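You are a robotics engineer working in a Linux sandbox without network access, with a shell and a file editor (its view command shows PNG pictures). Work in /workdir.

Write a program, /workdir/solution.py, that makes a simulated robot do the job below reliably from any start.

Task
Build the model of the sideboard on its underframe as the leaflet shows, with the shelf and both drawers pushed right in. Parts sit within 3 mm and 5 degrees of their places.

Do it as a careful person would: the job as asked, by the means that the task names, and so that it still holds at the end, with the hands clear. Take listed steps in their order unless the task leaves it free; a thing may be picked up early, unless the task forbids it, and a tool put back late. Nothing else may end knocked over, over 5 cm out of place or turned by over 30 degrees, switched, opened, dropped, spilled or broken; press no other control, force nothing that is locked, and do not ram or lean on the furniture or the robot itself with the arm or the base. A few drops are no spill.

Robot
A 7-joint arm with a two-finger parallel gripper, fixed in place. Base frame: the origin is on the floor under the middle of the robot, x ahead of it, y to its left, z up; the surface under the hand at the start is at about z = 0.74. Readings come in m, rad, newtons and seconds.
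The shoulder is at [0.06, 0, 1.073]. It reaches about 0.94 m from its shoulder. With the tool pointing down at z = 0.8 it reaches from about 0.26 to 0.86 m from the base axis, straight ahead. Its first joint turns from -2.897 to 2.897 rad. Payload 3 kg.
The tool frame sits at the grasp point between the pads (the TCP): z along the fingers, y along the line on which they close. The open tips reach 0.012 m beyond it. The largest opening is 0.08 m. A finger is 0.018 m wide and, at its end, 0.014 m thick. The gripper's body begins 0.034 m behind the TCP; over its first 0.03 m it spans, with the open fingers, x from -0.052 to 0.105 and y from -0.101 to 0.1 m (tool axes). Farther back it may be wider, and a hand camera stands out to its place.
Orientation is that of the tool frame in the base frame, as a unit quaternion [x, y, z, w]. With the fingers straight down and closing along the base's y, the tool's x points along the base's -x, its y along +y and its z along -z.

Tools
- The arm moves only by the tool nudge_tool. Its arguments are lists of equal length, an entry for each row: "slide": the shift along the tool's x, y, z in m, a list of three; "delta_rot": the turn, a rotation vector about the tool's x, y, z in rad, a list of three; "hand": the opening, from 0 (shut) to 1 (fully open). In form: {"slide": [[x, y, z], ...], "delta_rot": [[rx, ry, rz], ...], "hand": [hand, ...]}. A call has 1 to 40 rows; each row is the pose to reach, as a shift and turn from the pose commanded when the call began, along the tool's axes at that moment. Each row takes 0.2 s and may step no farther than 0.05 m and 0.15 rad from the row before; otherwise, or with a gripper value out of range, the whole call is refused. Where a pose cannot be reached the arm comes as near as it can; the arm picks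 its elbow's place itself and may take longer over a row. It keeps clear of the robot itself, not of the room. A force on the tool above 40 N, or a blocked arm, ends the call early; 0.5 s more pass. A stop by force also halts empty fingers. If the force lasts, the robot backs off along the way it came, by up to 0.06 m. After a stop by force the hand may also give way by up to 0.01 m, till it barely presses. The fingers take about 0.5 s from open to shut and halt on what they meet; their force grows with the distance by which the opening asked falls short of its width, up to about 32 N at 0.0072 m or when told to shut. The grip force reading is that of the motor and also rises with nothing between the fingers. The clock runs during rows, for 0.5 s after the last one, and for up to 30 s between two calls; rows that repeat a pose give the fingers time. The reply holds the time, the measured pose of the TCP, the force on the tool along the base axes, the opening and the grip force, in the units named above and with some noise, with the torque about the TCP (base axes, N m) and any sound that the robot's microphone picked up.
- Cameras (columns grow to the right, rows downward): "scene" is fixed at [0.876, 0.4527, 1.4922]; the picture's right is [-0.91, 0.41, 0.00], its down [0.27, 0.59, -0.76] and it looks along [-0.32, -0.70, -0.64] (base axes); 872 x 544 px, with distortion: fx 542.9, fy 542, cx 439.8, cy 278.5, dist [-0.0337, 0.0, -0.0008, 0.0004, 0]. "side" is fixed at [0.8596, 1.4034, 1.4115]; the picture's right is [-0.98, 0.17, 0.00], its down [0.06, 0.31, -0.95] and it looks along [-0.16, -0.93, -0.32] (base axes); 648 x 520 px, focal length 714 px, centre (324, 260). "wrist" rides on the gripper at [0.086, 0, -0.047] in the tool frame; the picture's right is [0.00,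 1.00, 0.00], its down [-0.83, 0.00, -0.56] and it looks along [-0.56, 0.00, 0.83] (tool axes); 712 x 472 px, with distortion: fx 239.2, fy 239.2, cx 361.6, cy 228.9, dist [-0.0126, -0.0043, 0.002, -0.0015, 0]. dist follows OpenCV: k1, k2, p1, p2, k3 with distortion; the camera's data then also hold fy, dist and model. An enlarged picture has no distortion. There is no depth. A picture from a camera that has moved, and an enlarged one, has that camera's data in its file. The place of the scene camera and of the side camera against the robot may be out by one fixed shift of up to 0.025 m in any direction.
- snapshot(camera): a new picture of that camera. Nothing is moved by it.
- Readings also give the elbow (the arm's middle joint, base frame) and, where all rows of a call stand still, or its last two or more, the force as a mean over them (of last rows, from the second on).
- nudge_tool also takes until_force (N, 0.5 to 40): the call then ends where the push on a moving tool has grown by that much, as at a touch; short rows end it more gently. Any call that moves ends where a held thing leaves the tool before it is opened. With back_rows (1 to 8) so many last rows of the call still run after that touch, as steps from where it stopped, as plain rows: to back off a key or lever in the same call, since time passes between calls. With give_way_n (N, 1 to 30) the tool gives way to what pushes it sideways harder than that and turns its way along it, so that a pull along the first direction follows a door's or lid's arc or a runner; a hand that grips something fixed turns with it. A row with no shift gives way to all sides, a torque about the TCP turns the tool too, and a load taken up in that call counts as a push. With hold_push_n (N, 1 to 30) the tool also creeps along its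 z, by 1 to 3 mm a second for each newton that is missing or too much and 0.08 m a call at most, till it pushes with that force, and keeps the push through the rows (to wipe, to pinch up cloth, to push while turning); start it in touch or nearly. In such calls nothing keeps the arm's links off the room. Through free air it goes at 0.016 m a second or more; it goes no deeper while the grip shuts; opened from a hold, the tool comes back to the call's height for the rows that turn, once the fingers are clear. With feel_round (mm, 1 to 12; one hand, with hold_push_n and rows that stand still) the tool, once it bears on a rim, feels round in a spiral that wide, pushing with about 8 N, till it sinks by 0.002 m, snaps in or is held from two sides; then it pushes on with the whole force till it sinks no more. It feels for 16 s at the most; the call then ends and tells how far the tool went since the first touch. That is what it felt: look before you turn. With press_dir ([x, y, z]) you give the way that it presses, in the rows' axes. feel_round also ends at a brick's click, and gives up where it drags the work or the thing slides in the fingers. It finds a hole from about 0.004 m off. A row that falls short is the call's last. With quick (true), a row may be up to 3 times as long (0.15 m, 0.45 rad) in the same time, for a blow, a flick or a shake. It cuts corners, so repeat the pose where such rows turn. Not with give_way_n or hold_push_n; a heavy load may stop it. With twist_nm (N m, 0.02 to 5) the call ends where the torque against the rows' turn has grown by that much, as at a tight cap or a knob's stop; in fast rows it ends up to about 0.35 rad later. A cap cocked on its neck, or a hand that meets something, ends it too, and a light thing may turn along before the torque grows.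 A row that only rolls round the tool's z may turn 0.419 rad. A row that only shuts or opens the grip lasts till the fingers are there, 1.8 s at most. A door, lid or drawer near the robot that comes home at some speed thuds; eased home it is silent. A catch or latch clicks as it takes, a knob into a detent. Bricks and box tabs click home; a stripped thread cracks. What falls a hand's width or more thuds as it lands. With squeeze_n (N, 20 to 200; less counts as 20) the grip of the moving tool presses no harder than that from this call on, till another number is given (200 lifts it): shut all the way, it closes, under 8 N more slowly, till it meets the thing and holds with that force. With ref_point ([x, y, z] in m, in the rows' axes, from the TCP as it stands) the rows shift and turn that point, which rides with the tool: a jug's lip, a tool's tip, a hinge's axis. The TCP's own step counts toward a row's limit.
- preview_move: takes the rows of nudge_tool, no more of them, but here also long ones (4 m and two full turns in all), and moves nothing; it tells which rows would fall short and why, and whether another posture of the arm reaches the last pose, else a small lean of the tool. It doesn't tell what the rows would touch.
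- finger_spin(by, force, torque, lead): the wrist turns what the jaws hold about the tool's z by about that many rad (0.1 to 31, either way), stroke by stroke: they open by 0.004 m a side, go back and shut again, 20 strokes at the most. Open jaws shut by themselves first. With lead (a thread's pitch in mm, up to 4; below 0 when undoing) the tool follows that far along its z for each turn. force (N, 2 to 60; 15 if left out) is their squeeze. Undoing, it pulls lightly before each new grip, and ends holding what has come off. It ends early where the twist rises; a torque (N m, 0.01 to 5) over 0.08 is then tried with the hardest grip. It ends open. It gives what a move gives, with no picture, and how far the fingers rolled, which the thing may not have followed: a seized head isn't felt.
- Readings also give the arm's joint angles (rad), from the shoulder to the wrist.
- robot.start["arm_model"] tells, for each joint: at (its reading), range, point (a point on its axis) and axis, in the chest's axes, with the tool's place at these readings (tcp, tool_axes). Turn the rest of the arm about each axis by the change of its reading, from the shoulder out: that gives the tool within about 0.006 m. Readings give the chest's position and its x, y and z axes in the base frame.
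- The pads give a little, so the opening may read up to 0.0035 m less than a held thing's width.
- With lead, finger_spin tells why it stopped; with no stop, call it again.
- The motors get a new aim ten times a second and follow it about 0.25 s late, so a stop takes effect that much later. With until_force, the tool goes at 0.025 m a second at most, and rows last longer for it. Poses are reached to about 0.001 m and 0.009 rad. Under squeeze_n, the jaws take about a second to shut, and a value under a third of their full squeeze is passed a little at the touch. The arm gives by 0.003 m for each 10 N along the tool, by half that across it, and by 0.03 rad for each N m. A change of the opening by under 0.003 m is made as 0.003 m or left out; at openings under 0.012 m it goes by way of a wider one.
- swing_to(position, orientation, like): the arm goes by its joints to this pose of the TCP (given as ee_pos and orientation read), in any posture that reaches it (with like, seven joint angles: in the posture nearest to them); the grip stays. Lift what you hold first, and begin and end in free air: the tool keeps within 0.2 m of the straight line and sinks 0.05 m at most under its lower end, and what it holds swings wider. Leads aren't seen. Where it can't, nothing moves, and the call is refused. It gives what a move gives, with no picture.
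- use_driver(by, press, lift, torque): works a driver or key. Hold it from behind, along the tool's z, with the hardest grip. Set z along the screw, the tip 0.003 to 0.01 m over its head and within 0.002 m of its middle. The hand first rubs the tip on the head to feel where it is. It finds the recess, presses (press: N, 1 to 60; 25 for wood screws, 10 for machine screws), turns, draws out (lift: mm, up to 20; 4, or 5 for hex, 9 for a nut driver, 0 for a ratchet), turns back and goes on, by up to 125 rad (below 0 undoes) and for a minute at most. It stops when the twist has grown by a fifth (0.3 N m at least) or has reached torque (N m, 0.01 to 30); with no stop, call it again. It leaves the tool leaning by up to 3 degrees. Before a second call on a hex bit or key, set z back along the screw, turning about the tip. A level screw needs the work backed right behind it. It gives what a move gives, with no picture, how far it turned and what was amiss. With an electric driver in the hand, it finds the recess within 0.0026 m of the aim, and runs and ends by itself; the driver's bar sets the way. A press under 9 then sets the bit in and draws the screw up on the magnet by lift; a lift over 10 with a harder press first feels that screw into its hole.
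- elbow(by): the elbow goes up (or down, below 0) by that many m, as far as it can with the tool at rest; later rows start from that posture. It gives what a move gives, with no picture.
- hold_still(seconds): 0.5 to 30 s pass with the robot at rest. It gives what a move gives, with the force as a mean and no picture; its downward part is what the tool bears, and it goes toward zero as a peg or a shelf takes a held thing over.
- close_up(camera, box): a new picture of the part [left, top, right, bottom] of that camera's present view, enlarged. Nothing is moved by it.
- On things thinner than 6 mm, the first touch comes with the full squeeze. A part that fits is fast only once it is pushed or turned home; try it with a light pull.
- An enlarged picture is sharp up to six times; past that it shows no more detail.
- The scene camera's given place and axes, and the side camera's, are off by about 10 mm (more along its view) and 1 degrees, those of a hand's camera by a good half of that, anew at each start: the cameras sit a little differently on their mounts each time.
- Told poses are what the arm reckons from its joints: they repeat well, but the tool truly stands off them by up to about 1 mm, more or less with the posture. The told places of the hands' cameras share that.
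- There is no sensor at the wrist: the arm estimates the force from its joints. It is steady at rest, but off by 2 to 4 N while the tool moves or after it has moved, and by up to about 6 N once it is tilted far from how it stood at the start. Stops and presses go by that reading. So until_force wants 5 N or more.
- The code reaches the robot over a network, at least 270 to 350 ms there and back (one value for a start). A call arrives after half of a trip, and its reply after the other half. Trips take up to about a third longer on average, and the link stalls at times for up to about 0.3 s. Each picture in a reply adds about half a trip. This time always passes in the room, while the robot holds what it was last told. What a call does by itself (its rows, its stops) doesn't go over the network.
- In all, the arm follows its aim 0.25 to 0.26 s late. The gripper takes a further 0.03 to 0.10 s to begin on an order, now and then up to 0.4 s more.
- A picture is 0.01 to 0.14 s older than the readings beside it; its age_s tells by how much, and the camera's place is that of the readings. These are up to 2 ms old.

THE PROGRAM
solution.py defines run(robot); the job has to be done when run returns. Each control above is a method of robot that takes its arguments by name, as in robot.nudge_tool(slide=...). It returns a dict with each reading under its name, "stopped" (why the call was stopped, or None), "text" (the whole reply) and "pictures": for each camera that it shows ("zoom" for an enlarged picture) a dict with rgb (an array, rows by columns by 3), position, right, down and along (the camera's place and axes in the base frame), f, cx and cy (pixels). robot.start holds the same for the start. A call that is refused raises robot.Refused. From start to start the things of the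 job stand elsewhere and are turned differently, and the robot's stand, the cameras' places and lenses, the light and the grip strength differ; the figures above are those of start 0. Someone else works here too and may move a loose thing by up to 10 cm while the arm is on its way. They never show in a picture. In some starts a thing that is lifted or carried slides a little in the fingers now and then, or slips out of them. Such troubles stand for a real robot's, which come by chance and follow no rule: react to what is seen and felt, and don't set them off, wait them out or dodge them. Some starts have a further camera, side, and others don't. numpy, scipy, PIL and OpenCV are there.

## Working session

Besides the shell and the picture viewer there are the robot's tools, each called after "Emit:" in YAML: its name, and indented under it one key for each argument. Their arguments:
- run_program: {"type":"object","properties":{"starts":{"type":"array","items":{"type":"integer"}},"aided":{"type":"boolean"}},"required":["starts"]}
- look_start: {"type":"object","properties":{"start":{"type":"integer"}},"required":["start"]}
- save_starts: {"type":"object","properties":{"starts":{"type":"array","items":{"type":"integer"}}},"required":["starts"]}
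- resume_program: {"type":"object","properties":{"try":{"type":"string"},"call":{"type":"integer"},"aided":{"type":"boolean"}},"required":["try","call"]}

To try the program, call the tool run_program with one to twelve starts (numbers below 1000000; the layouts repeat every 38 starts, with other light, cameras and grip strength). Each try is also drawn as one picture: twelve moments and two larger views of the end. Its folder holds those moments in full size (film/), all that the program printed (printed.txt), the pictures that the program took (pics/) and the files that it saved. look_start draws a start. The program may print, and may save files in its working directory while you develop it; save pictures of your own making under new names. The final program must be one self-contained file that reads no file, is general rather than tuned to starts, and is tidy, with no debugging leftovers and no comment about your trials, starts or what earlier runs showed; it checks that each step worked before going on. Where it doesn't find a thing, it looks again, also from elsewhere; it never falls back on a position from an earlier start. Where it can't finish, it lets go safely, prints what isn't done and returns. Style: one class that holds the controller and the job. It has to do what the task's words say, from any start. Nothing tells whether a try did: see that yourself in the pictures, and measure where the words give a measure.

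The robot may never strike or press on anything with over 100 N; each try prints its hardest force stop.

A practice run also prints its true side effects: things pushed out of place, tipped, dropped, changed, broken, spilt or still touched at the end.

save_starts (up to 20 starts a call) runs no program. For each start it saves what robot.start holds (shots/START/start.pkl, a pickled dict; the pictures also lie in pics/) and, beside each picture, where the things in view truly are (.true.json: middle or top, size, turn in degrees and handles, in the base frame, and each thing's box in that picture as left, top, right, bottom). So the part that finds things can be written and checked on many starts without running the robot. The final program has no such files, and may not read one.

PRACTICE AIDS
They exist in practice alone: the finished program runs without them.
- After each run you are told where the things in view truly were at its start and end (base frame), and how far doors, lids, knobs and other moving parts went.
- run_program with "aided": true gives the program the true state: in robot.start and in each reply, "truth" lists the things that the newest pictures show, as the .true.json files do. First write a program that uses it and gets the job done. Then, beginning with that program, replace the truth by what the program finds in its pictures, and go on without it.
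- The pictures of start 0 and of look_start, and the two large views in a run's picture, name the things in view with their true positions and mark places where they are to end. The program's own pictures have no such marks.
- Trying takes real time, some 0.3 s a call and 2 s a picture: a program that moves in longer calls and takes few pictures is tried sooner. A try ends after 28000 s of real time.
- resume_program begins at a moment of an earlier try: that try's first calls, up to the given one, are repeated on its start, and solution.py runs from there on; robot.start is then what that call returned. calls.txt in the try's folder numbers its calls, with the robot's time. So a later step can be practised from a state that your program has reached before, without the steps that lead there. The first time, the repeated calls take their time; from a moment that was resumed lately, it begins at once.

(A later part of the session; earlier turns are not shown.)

```bash
cd /workdir; wc -l src/*.py; cat src/10_geom.py src/15_arm.py src/17_joints.py
```

```text
   61 src/10_geom.py
  132 src/15_arm.py
   69 src/17_joints.py
  142 src/20_shapes.py
  114 src/25_kit.py
  176 src/30_vision.py
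  171 src/35_find.py
  281 src/50_robot.py
  106 src/60_handle.py
  216 src/65_handle.py
  281 src/70_job.py
    4 src/80_run.py
   83 src/90_dev.py
 1836 total
import itertools
from contextlib import suppress
from types import SimpleNamespace

import cv2
import numpy as np
from scipy import fft
from scipy.ndimage import gaussian_filter
from scipy.optimize import least_squares
from scipy.spatial.transform import Rotation

MM = 0.001
EYE = np.eye(4)


# ---------------------------------------------------------------- poses (4 x 4 matrices)

def pose(position=(0, 0, 0), turn=(0, 0, 0)):
    """A pose from a position and a rotation vector or matrix."""
    turn = np.asarray(turn, float)
    result = np.eye(4)
    result[:3, :3] = turn if turn.ndim == 2 else Rotation.from_rotvec(turn).as_matrix()
    result[:3, 3] = position
    return result


def flat(x, y, z=0.0, yaw=0.0):
    return pose((x, y, z), (0, 0, yaw))


def at_mm(x, y, z, degrees=0):
    return flat(x * MM, y * MM, z * MM, np.radians(degrees))


def inv(a):
    return pose(-a[:3, :3].T @ a[:3, 3], a[:3, :3].T)


def apply(a, points):
    return np.asarray(points, float) @ a[:3, :3].T + a[:3, 3]


def shifted(a, by):
    return pose(a[:3, 3] + by, a[:3, :3])


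def rotvec(a):
    return Rotation.from_matrix(a[:3, :3]).as_rotvec()


def yaw_of(a):
    return np.arctan2(a[1, 0], a[0, 0])


def wrap(angle):
    return (angle + np.pi) % (2 * np.pi) - np.pi


def norm(v, axis=-1):
    return np.linalg.norm(v, axis=axis)

# ---------------------------------------------------------------- the arm and its hand

SHOULDER = np.array([0.06, 0.0, 1.073])
DOWN = np.diag([-1.0, 1.0, -1.0])
UP = np.array([0.0, 0.0, 1.0])
CAMERA_MOUNT = pose((0.0858, 0.0, -0.0479), Rotation.from_euler("zy", (np.pi / 2, -0.5974)).as_matrix())
TABLE_HEIGHT = 0.74
WIDEST = 0.08
ROW_SHIFT, ROW_TURN, ROWS = 0.045, 0.14, 40
STRIDE = 0.01
MAST = np.array([-0.15, 0.17])
TWIST_LIMITS = (-2.07, 3.64)
UPPER_ARM, FOREARM = 0.3266, 0.3928
ARM_LENGTH = UPPER_ARM + FOREARM
NEAREST = 0.275
WRIST_ROLL = np.array([0, 0, 0, 0, 1, 0, -1])


def to_polar(tool):
    """Bearing and distance from the shoulder, height, twist of the hand and its lean."""
    x, y = tool[:2, 3] - SHOULDER[:2]
    bearing = np.arctan2(y, x)
    turn = flat(0, 0, 0, -bearing)[:3, :3] @ tool[:3, :3]
    axis = np.cross(-UP, turn[:, 2])
    lean = axis / max(norm(axis), 1e-9) * np.arctan2(norm(axis), -turn[2, 2])
    middle = np.mean(TWIST_LIMITS)
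    twist = middle + wrap(yaw_of(pose(turn=-lean)[:3, :3] @ turn @ DOWN) - middle)
    return np.array([bearing, np.hypot(x, y), tool[2, 3], twist, lean[0], lean[1]])


def from_polar(*values):
    """The tool pose, or a row of them; with no twist and lean it points down, its camera toward the robot."""
    bearing, radius, height, twist, lean_x, lean_y = np.broadcast_arrays(*values, *[0.0] * (6 - len(values)))
    heading, lean, roll = (Rotation.from_rotvec(turn) for turn in (
        np.multiply.outer(bearing, UP), np.stack([lean_x, lean_y, 0 * lean_x], -1), np.multiply.outer(twist, UP)))
    result = np.zeros(bearing.shape + (4, 4)) + EYE
    result[..., :3, :3] = (heading * lean * roll).as_matrix() @ DOWN
    result[..., :3, 3] = np.stack([SHOULDER[0] + radius * np.cos(bearing), radius * np.sin(bearing), height], -1)
    return result


def stretch(tool):
    """How far the wrist is from the shoulder at this tool pose, or at a row of them."""
    to_hand = tool[..., :3, 3] - 0.207 * tool[..., :3, 2] - SHOULDER
    along = (to_hand * tool[..., :3, 2]).sum(-1)
    return np.hypot(along, np.sqrt(norm(to_hand) ** 2 - along ** 2) - 0.088)


def cramp(polar):
    """Zero where the wrist has room to bend back for these polar values, above one where it may not."""
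    _, radius, height, _, _, lean = polar.T
    wrist = radius + 1j * (height - SHOULDER[2]) - (0.088 - 0.207j) * np.exp(-1j * lean)
    fold = np.arccos(np.clip((FOREARM ** 2 + abs(wrist) ** 2 - UPPER_ARM ** 2) / (2 * FOREARM * abs(wrist)), -1, 1))
    return np.maximum(0, fold - np.angle(wrist) - lean - 1.75) / 0.15


def within_reach(tool):
    """The pose, drawn toward the robot if the arm is too short for it, or away if it is too near."""
    outward = (tool[:3, 3] - SHOULDER) * (1, 1, 0)
    return shifted(tool, outward / norm(outward) * (max(0, NEAREST - norm(outward)) - 1.1 * max(0, stretch(tool) - ARM_LENGTH + 0.006)))


def strain(tool):
    """Zero where the arm gets to this pose with ease, above one where it may not."""
    twist = to_polar(tool)[3]
    return (max(0, stretch(tool) - ARM_LENGTH + 0.02) / 0.012
            + max(0, TWIST_LIMITS[0] + 0.3 - twist, twist - TWIST_LIMITS[1] + 0.3) / 0.4)


def rows_between(start, end, shift=ROW_SHIFT, turn=ROW_TURN):
    """Poses on the straight way from start to end."""
    way, spin = end[:3, 3] - start[:3, 3], rotvec(inv(start) @ end)
    count = int(np.ceil(max(norm(way) / shift, norm(spin) / turn, 1e-6)))
    return [shifted(start @ pose(turn=spin * part), way * part) for part in np.arange(1, count + 1) / count]


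def way_around(start, end):
    """Polar values, a short step apart, on the way round the robot from one set of them to another."""
    change = np.abs(end - start)
    way = np.hypot(change[0] * max(start[1], end[1]), change[1])
    spin = np.hypot(abs((end - start)[[0, 3]].sum()), norm(change[4:])) + change[0] * max(norm(start[4:]), norm(end[4:]))
    return np.linspace(start, end, 1 + int(np.ceil(max(way / STRIDE, spin / 0.045))))[1:]


def polars_round(tool):
    """The polar values of a tool pose, and of places on a ring round it."""
    own = to_polar(tool)
    return [own] + [np.r_[to_polar(shifted(tool, 0.13 * flat(0, 0, 0, yaw_of(tool) + angle)[:3, 0]))[:2], own[2:]]
                    for angle in np.arange(8) * np.pi / 4]


def carried(points, tools):
    """Where these points of the tool are at each of a row of its poses."""
    return points @ tools[:, :3, :3].transpose(0, 2, 1) + tools[:, None, :3, 3]


def lowest_way(stops, points, heights, cruise):
    """Polar values on the way by these stops, as low as a map of heights lets these points of the tool go.

    With a height to cruise at, the tool climbs to it gently and doesn't dip between the ends.
    """
    polar = np.vstack([stops[0]] + [way_around(a, b) for a, b in zip(stops, stops[1:])])
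    ends, steps = np.array([stops[0][2], stops[-1][2]]), np.abs(np.subtract.outer(*[np.arange(len(polar))] * 2))
    spots = carried(points, from_polar(*(polar * (1, 1, 0, 1, 1, 1)).T))
    least = (heights[cells_of(spots)] - spots[..., 2]).max(1)
    least[[0, -1]] = np.maximum(least[[0, -1]], ends)
    if cruise:
        least = np.maximum(least, np.minimum(max(cruise, ends.min()), (ends + 0.4 * STRIDE * steps[:, [0, -1]]).min(1)))
    polar[:, 2] = (least - STRIDE * np.maximum(steps - 2, 0)).max(1)
    return polar


def hand_boxes(opening):
    """Boxes round the fingers, the body, the camera and the wrist, in the tool frame."""
    half = opening / MM / 2
    fingers = [box(width, (side * half, side * (half + thickness)), span) for side in (-1, 1)
               for width, thickness, span in ((18, 14, (-8, 12)), (21, 20, (-20, -8)), (21, 27, (-34, -20)))]
    return np.array(fingers + [box(46, 202, (-55, -34)), box(63, 202, (-100, -55)), box((-52, -28), 60, (-85, -45)),
                               box((30, 107), 30, (-100, -44)), box(96, 96, (-260, -100))])


def tool_at(x, y, z, yaw=0, lean=0):
    """A tool pose in a thing's frame (mm, degrees).

    With no yaw it closes along y, its camera toward -x; a lean above zero lifts the camera.
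    """
    return at_mm(x, y, z, yaw) @ pose(turn=DOWN) @ pose(turn=(0, np.radians(lean), 0))


def make_grip(tool, width, spare):
    return SimpleNamespace(pose=tool, width=width * MM, opening=min((width + spare) * MM, WIDEST))

def make_arm(start):
    model = {name: np.array(values) for name, values in start["arm_model"].items()}
    chest = np.array(start["chest position"])
    return SimpleNamespace(at=model["at"], ends=model["range"].T, points=model["point"] + chest,
                           axes=model["axis"] / norm(model["axis"])[:, None], tcp=model["tcp"] + chest,
                           turn=Rotation.from_matrix(model["tool_axes"].T))


def arm_at(arm, postures):
    """For rows of joint angles: the tool's place and turn, and the points and axes of the joints."""
    turn, shift = Rotation.identity(len(postures)), np.zeros((len(postures), 3))
    points, axes = [], []
    for point, axis, angles in zip(arm.points, arm.axes, (postures - arm.at).T):
        points.append(turn.apply(point) + shift)
        axes.append(turn.apply(axis))
        turn = turn * Rotation.from_rotvec(np.outer(angles, axis))
        shift = points[-1] - turn.apply(point)
    return turn.apply(arm.tcp) + shift, turn * arm.turn, np.stack(points, 1), np.stack(axes, 1)


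def follow(arm, postures, tool):
    """Bring each posture to the tool pose by the least turns of its joints; also gives how each can swivel there."""
    for _ in range(3):
        place, turn, points, axes = arm_at(arm, postures)
        miss = np.c_[tool[:3, 3] - place, 0.2 * (Rotation.from_matrix(tool[:3, :3]) * turn.inv()).as_rotvec()]
        slopes = np.concatenate([np.cross(axes, place[:, None] - points), 0.2 * axes], 2)
        inverse = slopes @ np.linalg.inv(slopes.transpose(0, 2, 1) @ slopes + 1e-5 * np.eye(6))
        postures = postures + np.clip(np.einsum("njk,nk->nj", inverse, miss), -0.4, 0.4)
    idle = np.eye(7) - inverse @ slopes.transpose(0, 2, 1)
    swivel = idle[np.arange(len(idle)), norm(idle).argmax(1)]
    return postures, swivel / norm(swivel)[:, None]


def discomfort(arm, postures, tool, blocked):
    """High for postures that miss the pose, are wound up, near a joint's end, near the robot or like a blocked one."""
    place, _, points, axes = arm_at(arm, postures)
    elbow, hand = points[:, 3], np.stack([points[:, 5], points[:, 6], (points[:, 6] + place) / 2], 1)
    shoulder = SHOULDER + np.array([[-0.1], [0], [0.1]]) * axes[:, 1, None]
    shortfalls = np.c_[(0.25 - np.minimum(postures - arm.ends[0], arm.ends[1] - postures)) / 0.15,
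                       (0.23 - norm(hand[:, :, None] - shoulder[:, None]).min((1, 2))) / 0.05,
                       (0.19 - norm(elbow[:, :2] - MAST)) / 0.07, (1.15 - elbow[:, 2]) / 0.12]
    return ((np.maximum(shortfalls, 0) ** 4).sum(1) + norm(tool[:3, 3] - place) / 0.003 + 0.1 * postures[:, 2] ** 2 + 0.03 * postures[:, 4] ** 2
            + sum(10 * np.exp(-(norm(postures - posture) / 0.4) ** 2) for posture in blocked))


def next_swivel(arm, posture, rows, ahead, blocked):
    """After how many rows the arm should first swivel to get through them and those ahead, to which posture, and how hard it all is."""
    for swivels in (0, 5):
        postures, costs, firsts = np.array([posture]), np.zeros(1), [None]
        for count, row in enumerate(rows + ahead + (rows + ahead)[-1:] * 6):
            before, (postures, ways) = postures, follow(arm, postures, row)
            costs = costs + 0.5 * discomfort(arm, postures, row, blocked) + (norm(postures - before) / 0.5) ** 4
            fresh = np.arange(len(costs) * (count < len(rows) and count % 2 == 0))
            for _ in range(swivels):
                if not len(fresh):
                    break
                known, fresh = len(costs), np.tile(fresh, 4)
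                steps = 0.6 * np.where(np.arange(len(fresh))[:, None] < len(fresh) / 2, ways[fresh], WRIST_ROLL)
                turned, turned_ways = follow(arm, postures[fresh] + steps * np.repeat([1, -1, 1, -1], len(fresh) // 4)[:, None], row)
                added = 0.7 + discomfort(arm, turned, row, blocked) + 100 * (norm(turned - postures[fresh]) > 1.2)
                firsts += [firsts[k] or (count, posture) for k, posture in zip(fresh, turned)]
                postures, ways, costs = np.vstack([postures, turned]), np.vstack([ways, turned_ways]), np.r_[costs, costs[fresh] + added]
                order = np.argsort(costs)
                kept = order[np.sort(np.unique(np.rint(postures[order][:, [2, 4]] / 0.3), axis=0, return_index=True)[1])[:80]]
                postures, ways, costs, firsts = postures[kept], ways[kept], costs[kept], [firsts[k] for k in kept]
                fresh = np.flatnonzero(kept >= known)
        if costs.min() < 1.5:
            break
    return *(firsts[np.argmin(costs)] or (len(rows) - 1, None)), costs.min()
```

```bash
cd /workdir; cat src/25_kit.py src/50_robot.py
```

```text
# ---------------------------------------------------------------- the kit (mm)
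# The model's x runs along it, its y to the back. Plates have their thickness along their own x.

STATIONS = (-163, -78, 0, 78, 163)
BAYS = [(a + b) / 2 for a, b in zip(STATIONS, STATIONS[1:])]
RACK_SLOTS = [-87.5 + 35 * k for k in range(6)]
MORTISES = [box(about(x, 7.7), 16.7, (0, 11)) for x in STATIONS]
UPRIGHT = [box(7, 89.5, (10.5, 96.5))] + [box(7, about(y, 16), (0, 107)) for y in (-22.5, 22.5)]
LEAFLET_SLOPE = pose(turn=(np.pi / 3, 0, 0))
KNOB = at_mm(0, -51.3, 19.35) @ pose(turn=(np.pi / 2, 0, 0))
HALF_TURN = flat(0, 0, 0, np.pi)


def rack_shape(slot):
    return make_shape([box(200, 100, (0, 30))], [box(about(x, slot), 100, (8, 30)) for x in RACK_SLOTS])


SHAPES = {
    "underframe": make_shape([box(300, about(y, 14), (24, 36)) for y in (-22.5, 22.5)]
                             + [box(about(x, 18), 84, (0, 24)) for x in (-135, 135)],
                             rings=[(at_mm(x, y, 44), 1.8) for x in (-120, 120) for y in (-22.5, 22.5)]),
    "bottom board": make_shape([box(342, 44.6, (0, 11))], MORTISES + [box(319, (13.3, 19.0), (5, 11))],
                               [(at_mm(x, 0, 11), 3.35) for x in (-120, 120)]),
    "top board": make_shape([box(348, 44.6, (0, 11))], MORTISES),
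    "upright": make_shape(UPRIGHT),
    "grooved upright": make_shape(UPRIGHT, [box((-3.5, -1.1), 89.5, (50.5, 56.5))]),
    "wide panel": make_shape([box(5, 76.6, (0, 94))]),
    "narrow panel": make_shape([box(5, 69.5, (0, 94))]),
    "door": make_shape([box(5, 77, (0, 94))]),
    "shelf": make_shape([box(5, 74.4, (0, 80.5))]),
    "drawer": make_shape([box(69.8, 80, (0, 38.7))], [box(61.8, (-35, 36), (3, 38.7))], [(KNOB, 5.3)]),
    "upright rack": rack_shape(8.4),
    "panel rack": rack_shape(6.4),
    "leaflet": join([(make_shape([box(420, (6, 306), (-2, 0)), box((8, 191), (30, 80), (0, 0.3))]), LEAFLET_SLOPE)]),
}
# Heights of the edges by which a thing is found from above.
LEVELS = {"underframe": (36,), "bottom board": (11,), "top board": (11,), "drawer": (38.7,), "upright rack": (30, 104.5, 115),
          "panel rack": (30, 102), "leaflet": (5, 26, 69, 265)}
PANELS = ("wide panel", "narrow panel", "door")
RACK_CONTENTS = {
    "upright rack": ["grooved upright"] * 2 + ["upright"] * 3 + ["shelf"],
    "panel rack": ["door", "door", "wide panel", "narrow panel", "narrow panel", "wide panel"],
}
PLATES = {kind for contents in RACK_CONTENTS.values() for kind in contents}
PARTS = PLATES | {"bottom board", "top board", "drawer"}


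def in_slot(index):
    """Where a plate stands in a rack."""
    return at_mm(RACK_SLOTS[index], 0, 8)


def board_grips(depth, off_middle=0):
    """Across the board, the finger tips so many mm below its top."""
    return [make_grip(tool_at(x, 0, 23 - depth, yaw), 44.6, 7.4) for yaw in (0, 180) for x in {off_middle, -off_middle}]


def face_grips(kind):
    """On a plate's two faces, from above."""
    thickness, height = (7, 79) if "upright" in kind else (5, 78)
    return [make_grip(tool_at(0, 0, height, yaw), thickness, 9) for yaw in (90, -90)]


def drawer_grips(*leans):
    """Across a drawer at its front, the hand leaning back from the model."""
    return [make_grip(tool_at(0, -37, 36, 90, -lean), 69.8, 11) for lean in leans]


def spare_grips(kind):
    """Grips by which to move a part that stands or lies badly."""
    if "board" in kind:
        return [grip for depth in (9, 4.5) for off_middle in (0, 35, 70) for grip in board_grips(depth, off_middle)]
    if kind == "drawer":
        places = ([(0, y, 90, 69.8) for y in (0, -25, 25)] + [(x, y, 90, 4) for x in (-32.9, 32.9) for y in (-10, 10)]
                  + [(x, y, 0, width) for x in (-18, 18) for y, width in ((38, 4), (-37.5, 5))])
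        return [make_grip(tool_at(x, y, 33, yaw + turn, lean), width, 11)
                for x, y, yaw, width in places for turn in (0, 180) for lean in (0, 20, -20, 30)]
    thickness, width, height = np.ptp(SHAPES[kind].hull, axis=0) / MM
    width, standing, lying, inward = (61, 109.5, 106.3, 0.2) if "upright" in kind else (width, height - 6, height - 18, 0)
    grips = []
    for side, yaw in ((1, 0), (-1, 180)):
        grips += [tool_at(side * inward * lean, 0, standing, yaw, lean) for lean in (15, 20, 25, 30, 35)]
        grips += [tool_at(-side * (15.2 - thickness / 2), 0, lying, yaw, -45)]
        grips += [tool_at(-side * (12.3 - thickness / 2), 0, lying, yaw, -90) @ turn for turn in (EYE, HALF_TURN)]
    return [make_grip(tool, width, 10) for tool in grips]


def like_poses(kind):
    """The turns of a part that change nothing: a plate may stand on either end."""
    return [EYE, pose((0, 0, SHAPES[kind].hull[1, 2]), (np.pi, 0, 0))][:1 + (kind in PLATES)]


def lying(kind, roll=0, pitch=0, height=0):
    """Poses of a part with its middle over the origin and its lowest corner so high; a plate's top end is toward -y."""
    faces = [pose(turn=[[0, -side, 0], [0, 0, -1], [side, 0, 0]]) for side in (1, -1)] if kind in PLATES else [EYE]
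    turns = [pose(turn=np.radians((roll, pitch, 0))) @ face for face in faces]
    spots = [apply(turn, corners(SHAPES[kind])) for turn in turns]
    return [shifted(turn, (*-points.mean(0)[:2], height * MM - points[:, 2].min())) for turn, points in zip(turns, spots)]


def leaning(kind):
    """Poses of a part that has come to rest on or against something."""
    if kind in PLATES:
        tilts = [(0, 0)] + [(angle, 0) for angle in (10, 25, 40, 57, 75)] + [(0, angle) for angle in (10, 25, 40, 57, 75)]
        return [lying(kind, *tilt, height)[0] for tilt in tilts for height in (0, 14, 30, 47) if height != 14 or not any(tilt)]
    tilts = [(0, 0), (0, 4), (0, 8), (0, 13), (0, 20)] + [(angle, 0) for angle in (15, -15, 35, -35, 55, -55)]
    return [lying(kind, *tilt, height)[0] for tilt in tilts for height in (0, 11, 24, 38) if not any(tilt) or height in (0, 38)]


SHELF_LEVEL = pose(turn=[[0, 1, 0], [0, 0, -1], [-1, 0, 0]])
SHELF_PIVOT = at_mm(0, 0, 4)
SHELF_GRIPS = [make_grip(tool_at(0, 0, 69.5, 180, 45) @ inv(SHELF_PIVOT), 74.4, 10)]
BAY_DEPTH = 80.9 * MM

# ---------------------------------------------------------------- the job

LYING = np.array([5 * MM, 5 * MM, 0.3 * MM, 0.002, 0.002, 0.1])
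TAPS = [(0, 0)] + [(radius * MM * np.cos(angle), radius * MM * np.sin(angle))
                   for radius, count in ((1.3, 4), (2.2, 8)) for angle in np.arange(count) * 2 * np.pi / count]
ROBOT_COLUMN = (EYE, np.array([box((-150, 170), 280, (0, 1200))]))


class Stuck(Exception):
    """The job can't go on."""


class Lost(Exception):
    """The part is no longer in the fingers."""


class Sideboard:
    """Drives the arm and builds the model."""

    def __init__(self, robot):
        self.robot = robot
        self.reply = robot.start
        self.offset = np.zeros(3)
        self.offsets = []
        self.arm = make_arm(robot.start)
        self.aim = self.tool()
        self.aim_doubt = 1.0
        self.opening = WIDEST
        self.correction = EYE
        self.lens = make_view(robot.start["pictures"]["wrist"], WIDEST, EYE)
        self.table = TABLE_HEIGHT
        self.things = []
        self.model = None
        self.held = None
        self.hold = EYE
        self.grip = None
        self.ground = None
        self.done = 0

    # ------------------------------------------------------------ moving

    def tool(self):
        """The measured pose of the tool, in the frame in which the wrist camera is told."""
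        return pose(self.reply["ee_pos"] + self.offset, Rotation.from_quat(self.reply["orientation"]).as_matrix())

    def heed(self, reply):
        """Keep the readings of a move, and see that the part is still in the fingers."""
        self.reply = reply
        if self.held:
            gone = reply["gripper_width"] < self.grip.width / 3
            if reply["stopped"] or not gone:
                self.held.pose = self.tool() @ self.hold
            if gone:
                self.held, self.aim, self.aim_doubt = None, self.tool(), 1.0
                log('LOST', reply['stopped'])  #DEV
                raise Lost

    def send(self, rows, free=True, **options):
        """Go through these poses; tells whether the arm got to the last one.

        Rows count from the commanded pose, which is never told, so it is reckoned along and
        drawn toward the readings whenever the tool stands free.
        """
        while rows:
            steps = list(itertools.takewhile(lambda step: norm(rotvec(step)) < 2.9, (inv(self.aim) @ row for row in rows[:ROWS])))
            self.heed(self.robot.nudge_tool(slide=[step[:3, 3].tolist() for step in steps],
                                            delta_rot=[rotvec(step).tolist() for step in steps],
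                                            hand=[self.opening / WIDEST] * len(steps), **options))
            self.aim, rows = rows[len(steps) - 1], rows[len(steps):]
            miss = inv(self.aim) @ self.tool()
            if self.reply["stopped"] or norm(miss[:3, 3]) > 0.012 or norm(rotvec(miss)) > 0.06:
                self.aim, self.aim_doubt = self.tool(), 1.0
                return False
            if free:
                way = max(norm(step[:3, 3]) for step in steps)
                shift_doubt = self.aim_doubt * (1 + (way / 0.08) ** 2)
                self.aim = self.aim @ pose(miss[:3, 3] * shift_doubt / (1 + shift_doubt),
                                           rotvec(miss) * self.aim_doubt / (1 + self.aim_doubt))
                self.aim_doubt = self.aim_doubt / (1 + self.aim_doubt) + 0.002
        return True

    def line(self, goal, step=0.02, rest=1, **options):
        return self.send(rows_between(self.aim, goal, step) + [goal] * rest, **options)

    def set_hand(self, opening, **options):
        self.opening = float(np.clip(opening, 0, WIDEST))
        self.send([self.aim], free=False, **options)

    def stands(self, thing, without=()):
        return not any(thing is other for other in (self.held, *without))

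    def solids(self, *without):
        """All that stands on the table."""
        return [solid for thing in self.things if self.stands(thing, without) for solid in placed(SHAPES[thing.kind], thing.pose)]

    def travel(self, goal, *then):
        """Go to a pose in free air, swivelling the arm on the way so that it also gets to the poses after it."""
        ahead = [row for a, b in zip((goal, *then), then) for row in rows_between(a, b)]
        blocked, margin = [], 0.025

        def plan(rows):
            return next_swivel(self.arm, self.reply["joint angles"], [self.aim] + rows, ahead, blocked)

        def easiest_route():
            low = self.route(goal, margin)
            cost = plan(low)[2]
            log('     plan cost %.1f' % cost)  #DEV
            if cost < 20:
                return low
            high = self.route(goal, margin + 0.11)
            log('     high cost %.1f' % plan(high)[2])  #DEV
            return high if plan(high)[2] < cost - 5 else low

        rows = easiest_route()
        for _ in range(40):
            count, posture, _ = plan(rows)
            if not self.send(rows[:count]):
                blocked.append(self.reply["joint angles"])
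                margin += 0.08 * bool(self.reply["stopped"])
                if len(blocked) > 4:
                    break
                rows = easiest_route()
            elif posture is None:
                return
            else:
                rows = rows[count:] or [goal]
                if not self.swivel(posture):
                    blocked.append(posture)
        if norm(goal[:3, 3] - self.aim[:3, 3]) > 0.04:
            raise Stuck("the arm doesn't get to where it has to be")

    def swivel(self, posture):
        """Change the arm's posture with the tool where it is; tells whether the robot did it."""
        try:
            self.heed(self.robot.swing_to(position=self.reply["ee_pos"], orientation=self.reply["orientation"], like=posture.tolist()))
        except self.robot.Refused:
            log('NOTE swivel refused', posture)  #DEV
            return False
        log('     swivel', posture, np.array(self.reply['joint angles']), pv(inv(self.aim) @ self.tool()), self.reply['stopped'] or '')  #DEV
        self.aim, self.aim_doubt = self.tool(), 1.0
        return norm(posture - self.reply["joint angles"]) < 0.4

    def route(self, goal, margin):
        """Rows to the goal, clear of all things; a part in the hand goes low and, where it can, over bare table."""
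        if margin < 0.1 and norm(goal[:3, 3] - self.aim[:3, 3]) < 0.03 and norm(rotvec(inv(goal) @ self.aim)) < 0.3:
            return rows_between(self.aim, goal) + [goal]
        tops = height_map(self.solids(), 0.016)
        heights = np.maximum(tops, self.table + 0.02) + margin
        points = filling([(EYE, hand_boxes(max(self.opening, self.reply["gripper_width"])))], 0.02)
        if self.held:
            load = filling([(self.hold, SHAPES[self.held.kind].hull[None])], 0.02)
            points = np.vstack([points, load])
            risks = ((tops > 0) + 2 * (height_map(placed(self.whole(self.model), self.model.pose), 0.03) > 0)
                     + 3 * (self.ground < -0.01) + 100 * height_map([ROBOT_COLUMN], 0.01))

        def cost(polar):
            tools = from_polar(*polar.T)
            awkward = 4 * cramp(polar) + np.maximum(0, [stretch(tools) - ARM_LENGTH + 0.02, 0.26 - stretch(tools)]).sum(0) / 0.004
            exposed = 4 * risks[cells_of(carried(load, tools))].mean(1) + (polar[:, 2] - self.table) / 0.05 if self.held else 0
            return np.sum(1 + awkward + exposed) + np.abs(np.diff(polar[:, 2])).sum() / 0.02

        ways = (lowest_way([to_polar(self.aim), first, last, to_polar(goal)], points, heights, 0 if self.held else self.table + 0.125)
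                for first in polars_round(self.aim) for last in polars_round(goal))
        across = [within_reach(tool) for tool in from_polar(*min(ways, key=cost).T)]
        stops = [self.aim, across[0], *across[:-1:3], across[-1], across[-1], goal, goal]
        return [row for a, b in zip(stops, stops[1:]) for row in rows_between(a, b, ROW_SHIFT + MM, ROW_TURN + 0.005)]

    # ------------------------------------------------------------ seeing

    def look(self, points=None):
        """A view from the wrist, enlarged to these points if any are given."""
        reply = None
        if points is not None:
            view = self.lens
            view.pose = self.tool() @ CAMERA_MOUNT @ self.correction
            size = np.array(view.image.shape[1::-1])
            pixels = project(view, points)
            pixels = pixels[in_picture(view, pixels)]
            if len(pixels):
                low, high = pixels.min(0), pixels.max(0)
                half = size / 2 * np.clip(((high - low + 30) / size).max(), 0.17, 1)
                middle = np.clip((low + high) / 2, half, size - half)
                if half[0] < 0.42 * size[0]:
                    reply = self.robot.close_up(camera="wrist", box=np.r_[middle - half, middle + half].astype(int).tolist())
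        reply = reply or self.robot.snapshot(camera="wrist")
        view = make_view(next(iter(reply["pictures"].values())), self.reply["gripper_width"], self.correction)
        self.offsets.append(view.tool[:3, 3] - self.reply["ee_pos"])
        change = np.median(self.offsets[-9:], 0) - self.offset
        self.offset, self.aim = self.offset + change, shifted(self.aim, change)
        if self.held:
            view.hand += placed(SHAPES[self.held.kind], view.tool @ self.hold)
        return view

    def add(self, kind, where, base=None, seat=None):
        self.things.append(SimpleNamespace(kind=kind, pose=where, home=where, handled=False, base=base, seat=seat))
        return self.things[-1]

    def all_of(self, kind):
        return [thing for thing in self.things if thing.kind == kind]

    def members(self, base):
        return [thing for thing in self.things if thing.base is base]

    def whole(self, base, *without):
        """The shape of a thing with all that sits in it."""
        return join([(SHAPES[part.kind], inv(base.pose) @ part.pose) for part in [base] + self.members(base) if self.stands(part, without)])

    def shift_whole(self, base, where):
        for part in self.members(base):
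            part.pose = where @ inv(base.pose) @ part.pose
        base.pose = where

    def find(self, views, shape, levels, middle, reach, without=(), two_ways=True, rest=EYE, count=10):
        """Places for a shape that rests so on the table, clear of the known things and of each other, the best first."""
        others, resting = self.solids(*without), join([(shape, rest)])
        taken, fits, seen = others + [ROBOT_COLUMN], [], []

        def is_free(where):
            return clearance([(where @ rest, shape.hull[None])], taken) > -8 * MM

        for guess in filter(is_free, likely_poses(views, resting, self.table, levels, middle, reach, np.pi * (2 - two_ways), count)):
            guess = search_pose(views, resting, guess, others, (5 * MM, 5 * MM, 0, 0, 0, 0.04), 4)
            fits += [fit_pose(views, resting, guess @ turn, others, LYING) for turn in (EYE, HALF_TURN)[:1 + two_ways]]
        for fit in sorted(fits, key=lambda fit: -fit.support):
            if fit.count > 40 and is_free(fit.pose):
                fit.pose = fit.pose @ rest
                seen.append(fit)
                taken.append((fit.pose, shape.hull[None]))
        return seen

    def survey(self):
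        """Look over the table, learn how the camera sits, and find the kit."""
        scene = self.robot.start["pictures"]["scene"]
        spot = scene["position"] + scene["along"] * (self.table - scene["position"][2]) / scene["along"][2]
        bearing = np.arctan2(*(spot - SHOULDER)[1::-1])
        middle = from_polar(bearing, 0.45, self.table)[:3, 3]
        side = 1 if to_polar(self.aim)[0] > bearing else -1
        self.line(shifted(self.aim, UP * (1.1 - self.aim[2, 3])), 0.04, 0)
        tours = ([(0.65 * side, 0.38, 1.08), (0.55 * side, 0.54, 1.1, 0.9 * side), (0.1 * side, 0.52, 1.08, 1.7), (0, 0.42, 1.1, 3.0, 0, -0.3),
                  (0, 0.36, 1.04), (-0.1 * side, 0.52, 1.08, -1.5), (-0.55 * side, 0.54, 1.1, -0.9 * side), (-0.65 * side, 0.38, 1.08)],
                 [(-side, 0.5, 1.06, 0.8), (-0.3 * side, 0.45, 1.03, 0.5), (0.3 * side, 0.45, 1.03, -0.5), (side, 0.5, 1.06, -0.8)])
        views = []
        for tour in tours:
            for turn, *rest in tour:
                self.travel(from_polar(bearing + turn, *rest))
                views.append(self.look())
            self.correction, self.table, marks = calibrate(views, middle)
            if marks > 60 and self.find_kit(views, middle):
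                return
        raise Stuck("the kit was not found on the table")

    def find_kit(self, views, middle):
        self.things = []
        for kind, number, least in (("bottom board", 2, 0.7), ("top board", 2, 0.7), ("underframe", 1, 0.65), ("upright rack", 1, 0.55),
                                    ("panel rack", 1, 0.55), ("drawer", 2, 0.62), ("leaflet", 1, 0.6)):
            contents = RACK_CONTENTS.get(kind, [])
            shape = join([(SHAPES[kind], EYE)] + [(SHAPES[name], in_slot(k)) for k, name in enumerate(contents)])
            fits = self.find(views, shape, LEVELS[kind], middle, 0.65, two_ways=kind not in ("upright rack", "leaflet"))[:number]
            if len(fits) < number or fits[-1].support < least:
                return False
            for fit in fits:
                if kind == "underframe" and fit.pose[:3, 1] @ (fit.pose[:3, 3] - SHOULDER) < 0:
                    fit.pose = fit.pose @ HALF_TURN
                base = self.add(kind, fit.pose)
                if kind == "drawer":
                    self.tell_front(views, base)
                for k, name in enumerate(contents):
                    self.add(name, fit.pose @ in_slot(k), base, in_slot(k))
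        self.model = self.all_of("underframe")[0]
        feet = np.vstack([apply(thing.pose, corners(SHAPES[thing.kind]))[:, :2] for thing in self.things if thing.kind != "leaflet"])
        self.ground = depth_map(feet)
        return True

    def tell_front(self, views, drawer):
        """Turn what is known of a drawer so that its dark wall is its front."""
        rims = np.array([[(x, y, 39) for x in range(-24, 25, 4)] for y in (-37.5, 37.5)]) * MM
        front, back = brightness(views, apply(drawer.pose, rims), self.solids(drawer))
        log('     front %.2f' % (front / back))  #DEV
        if front > back:
            drawer.pose = drawer.pose @ HALF_TURN
```

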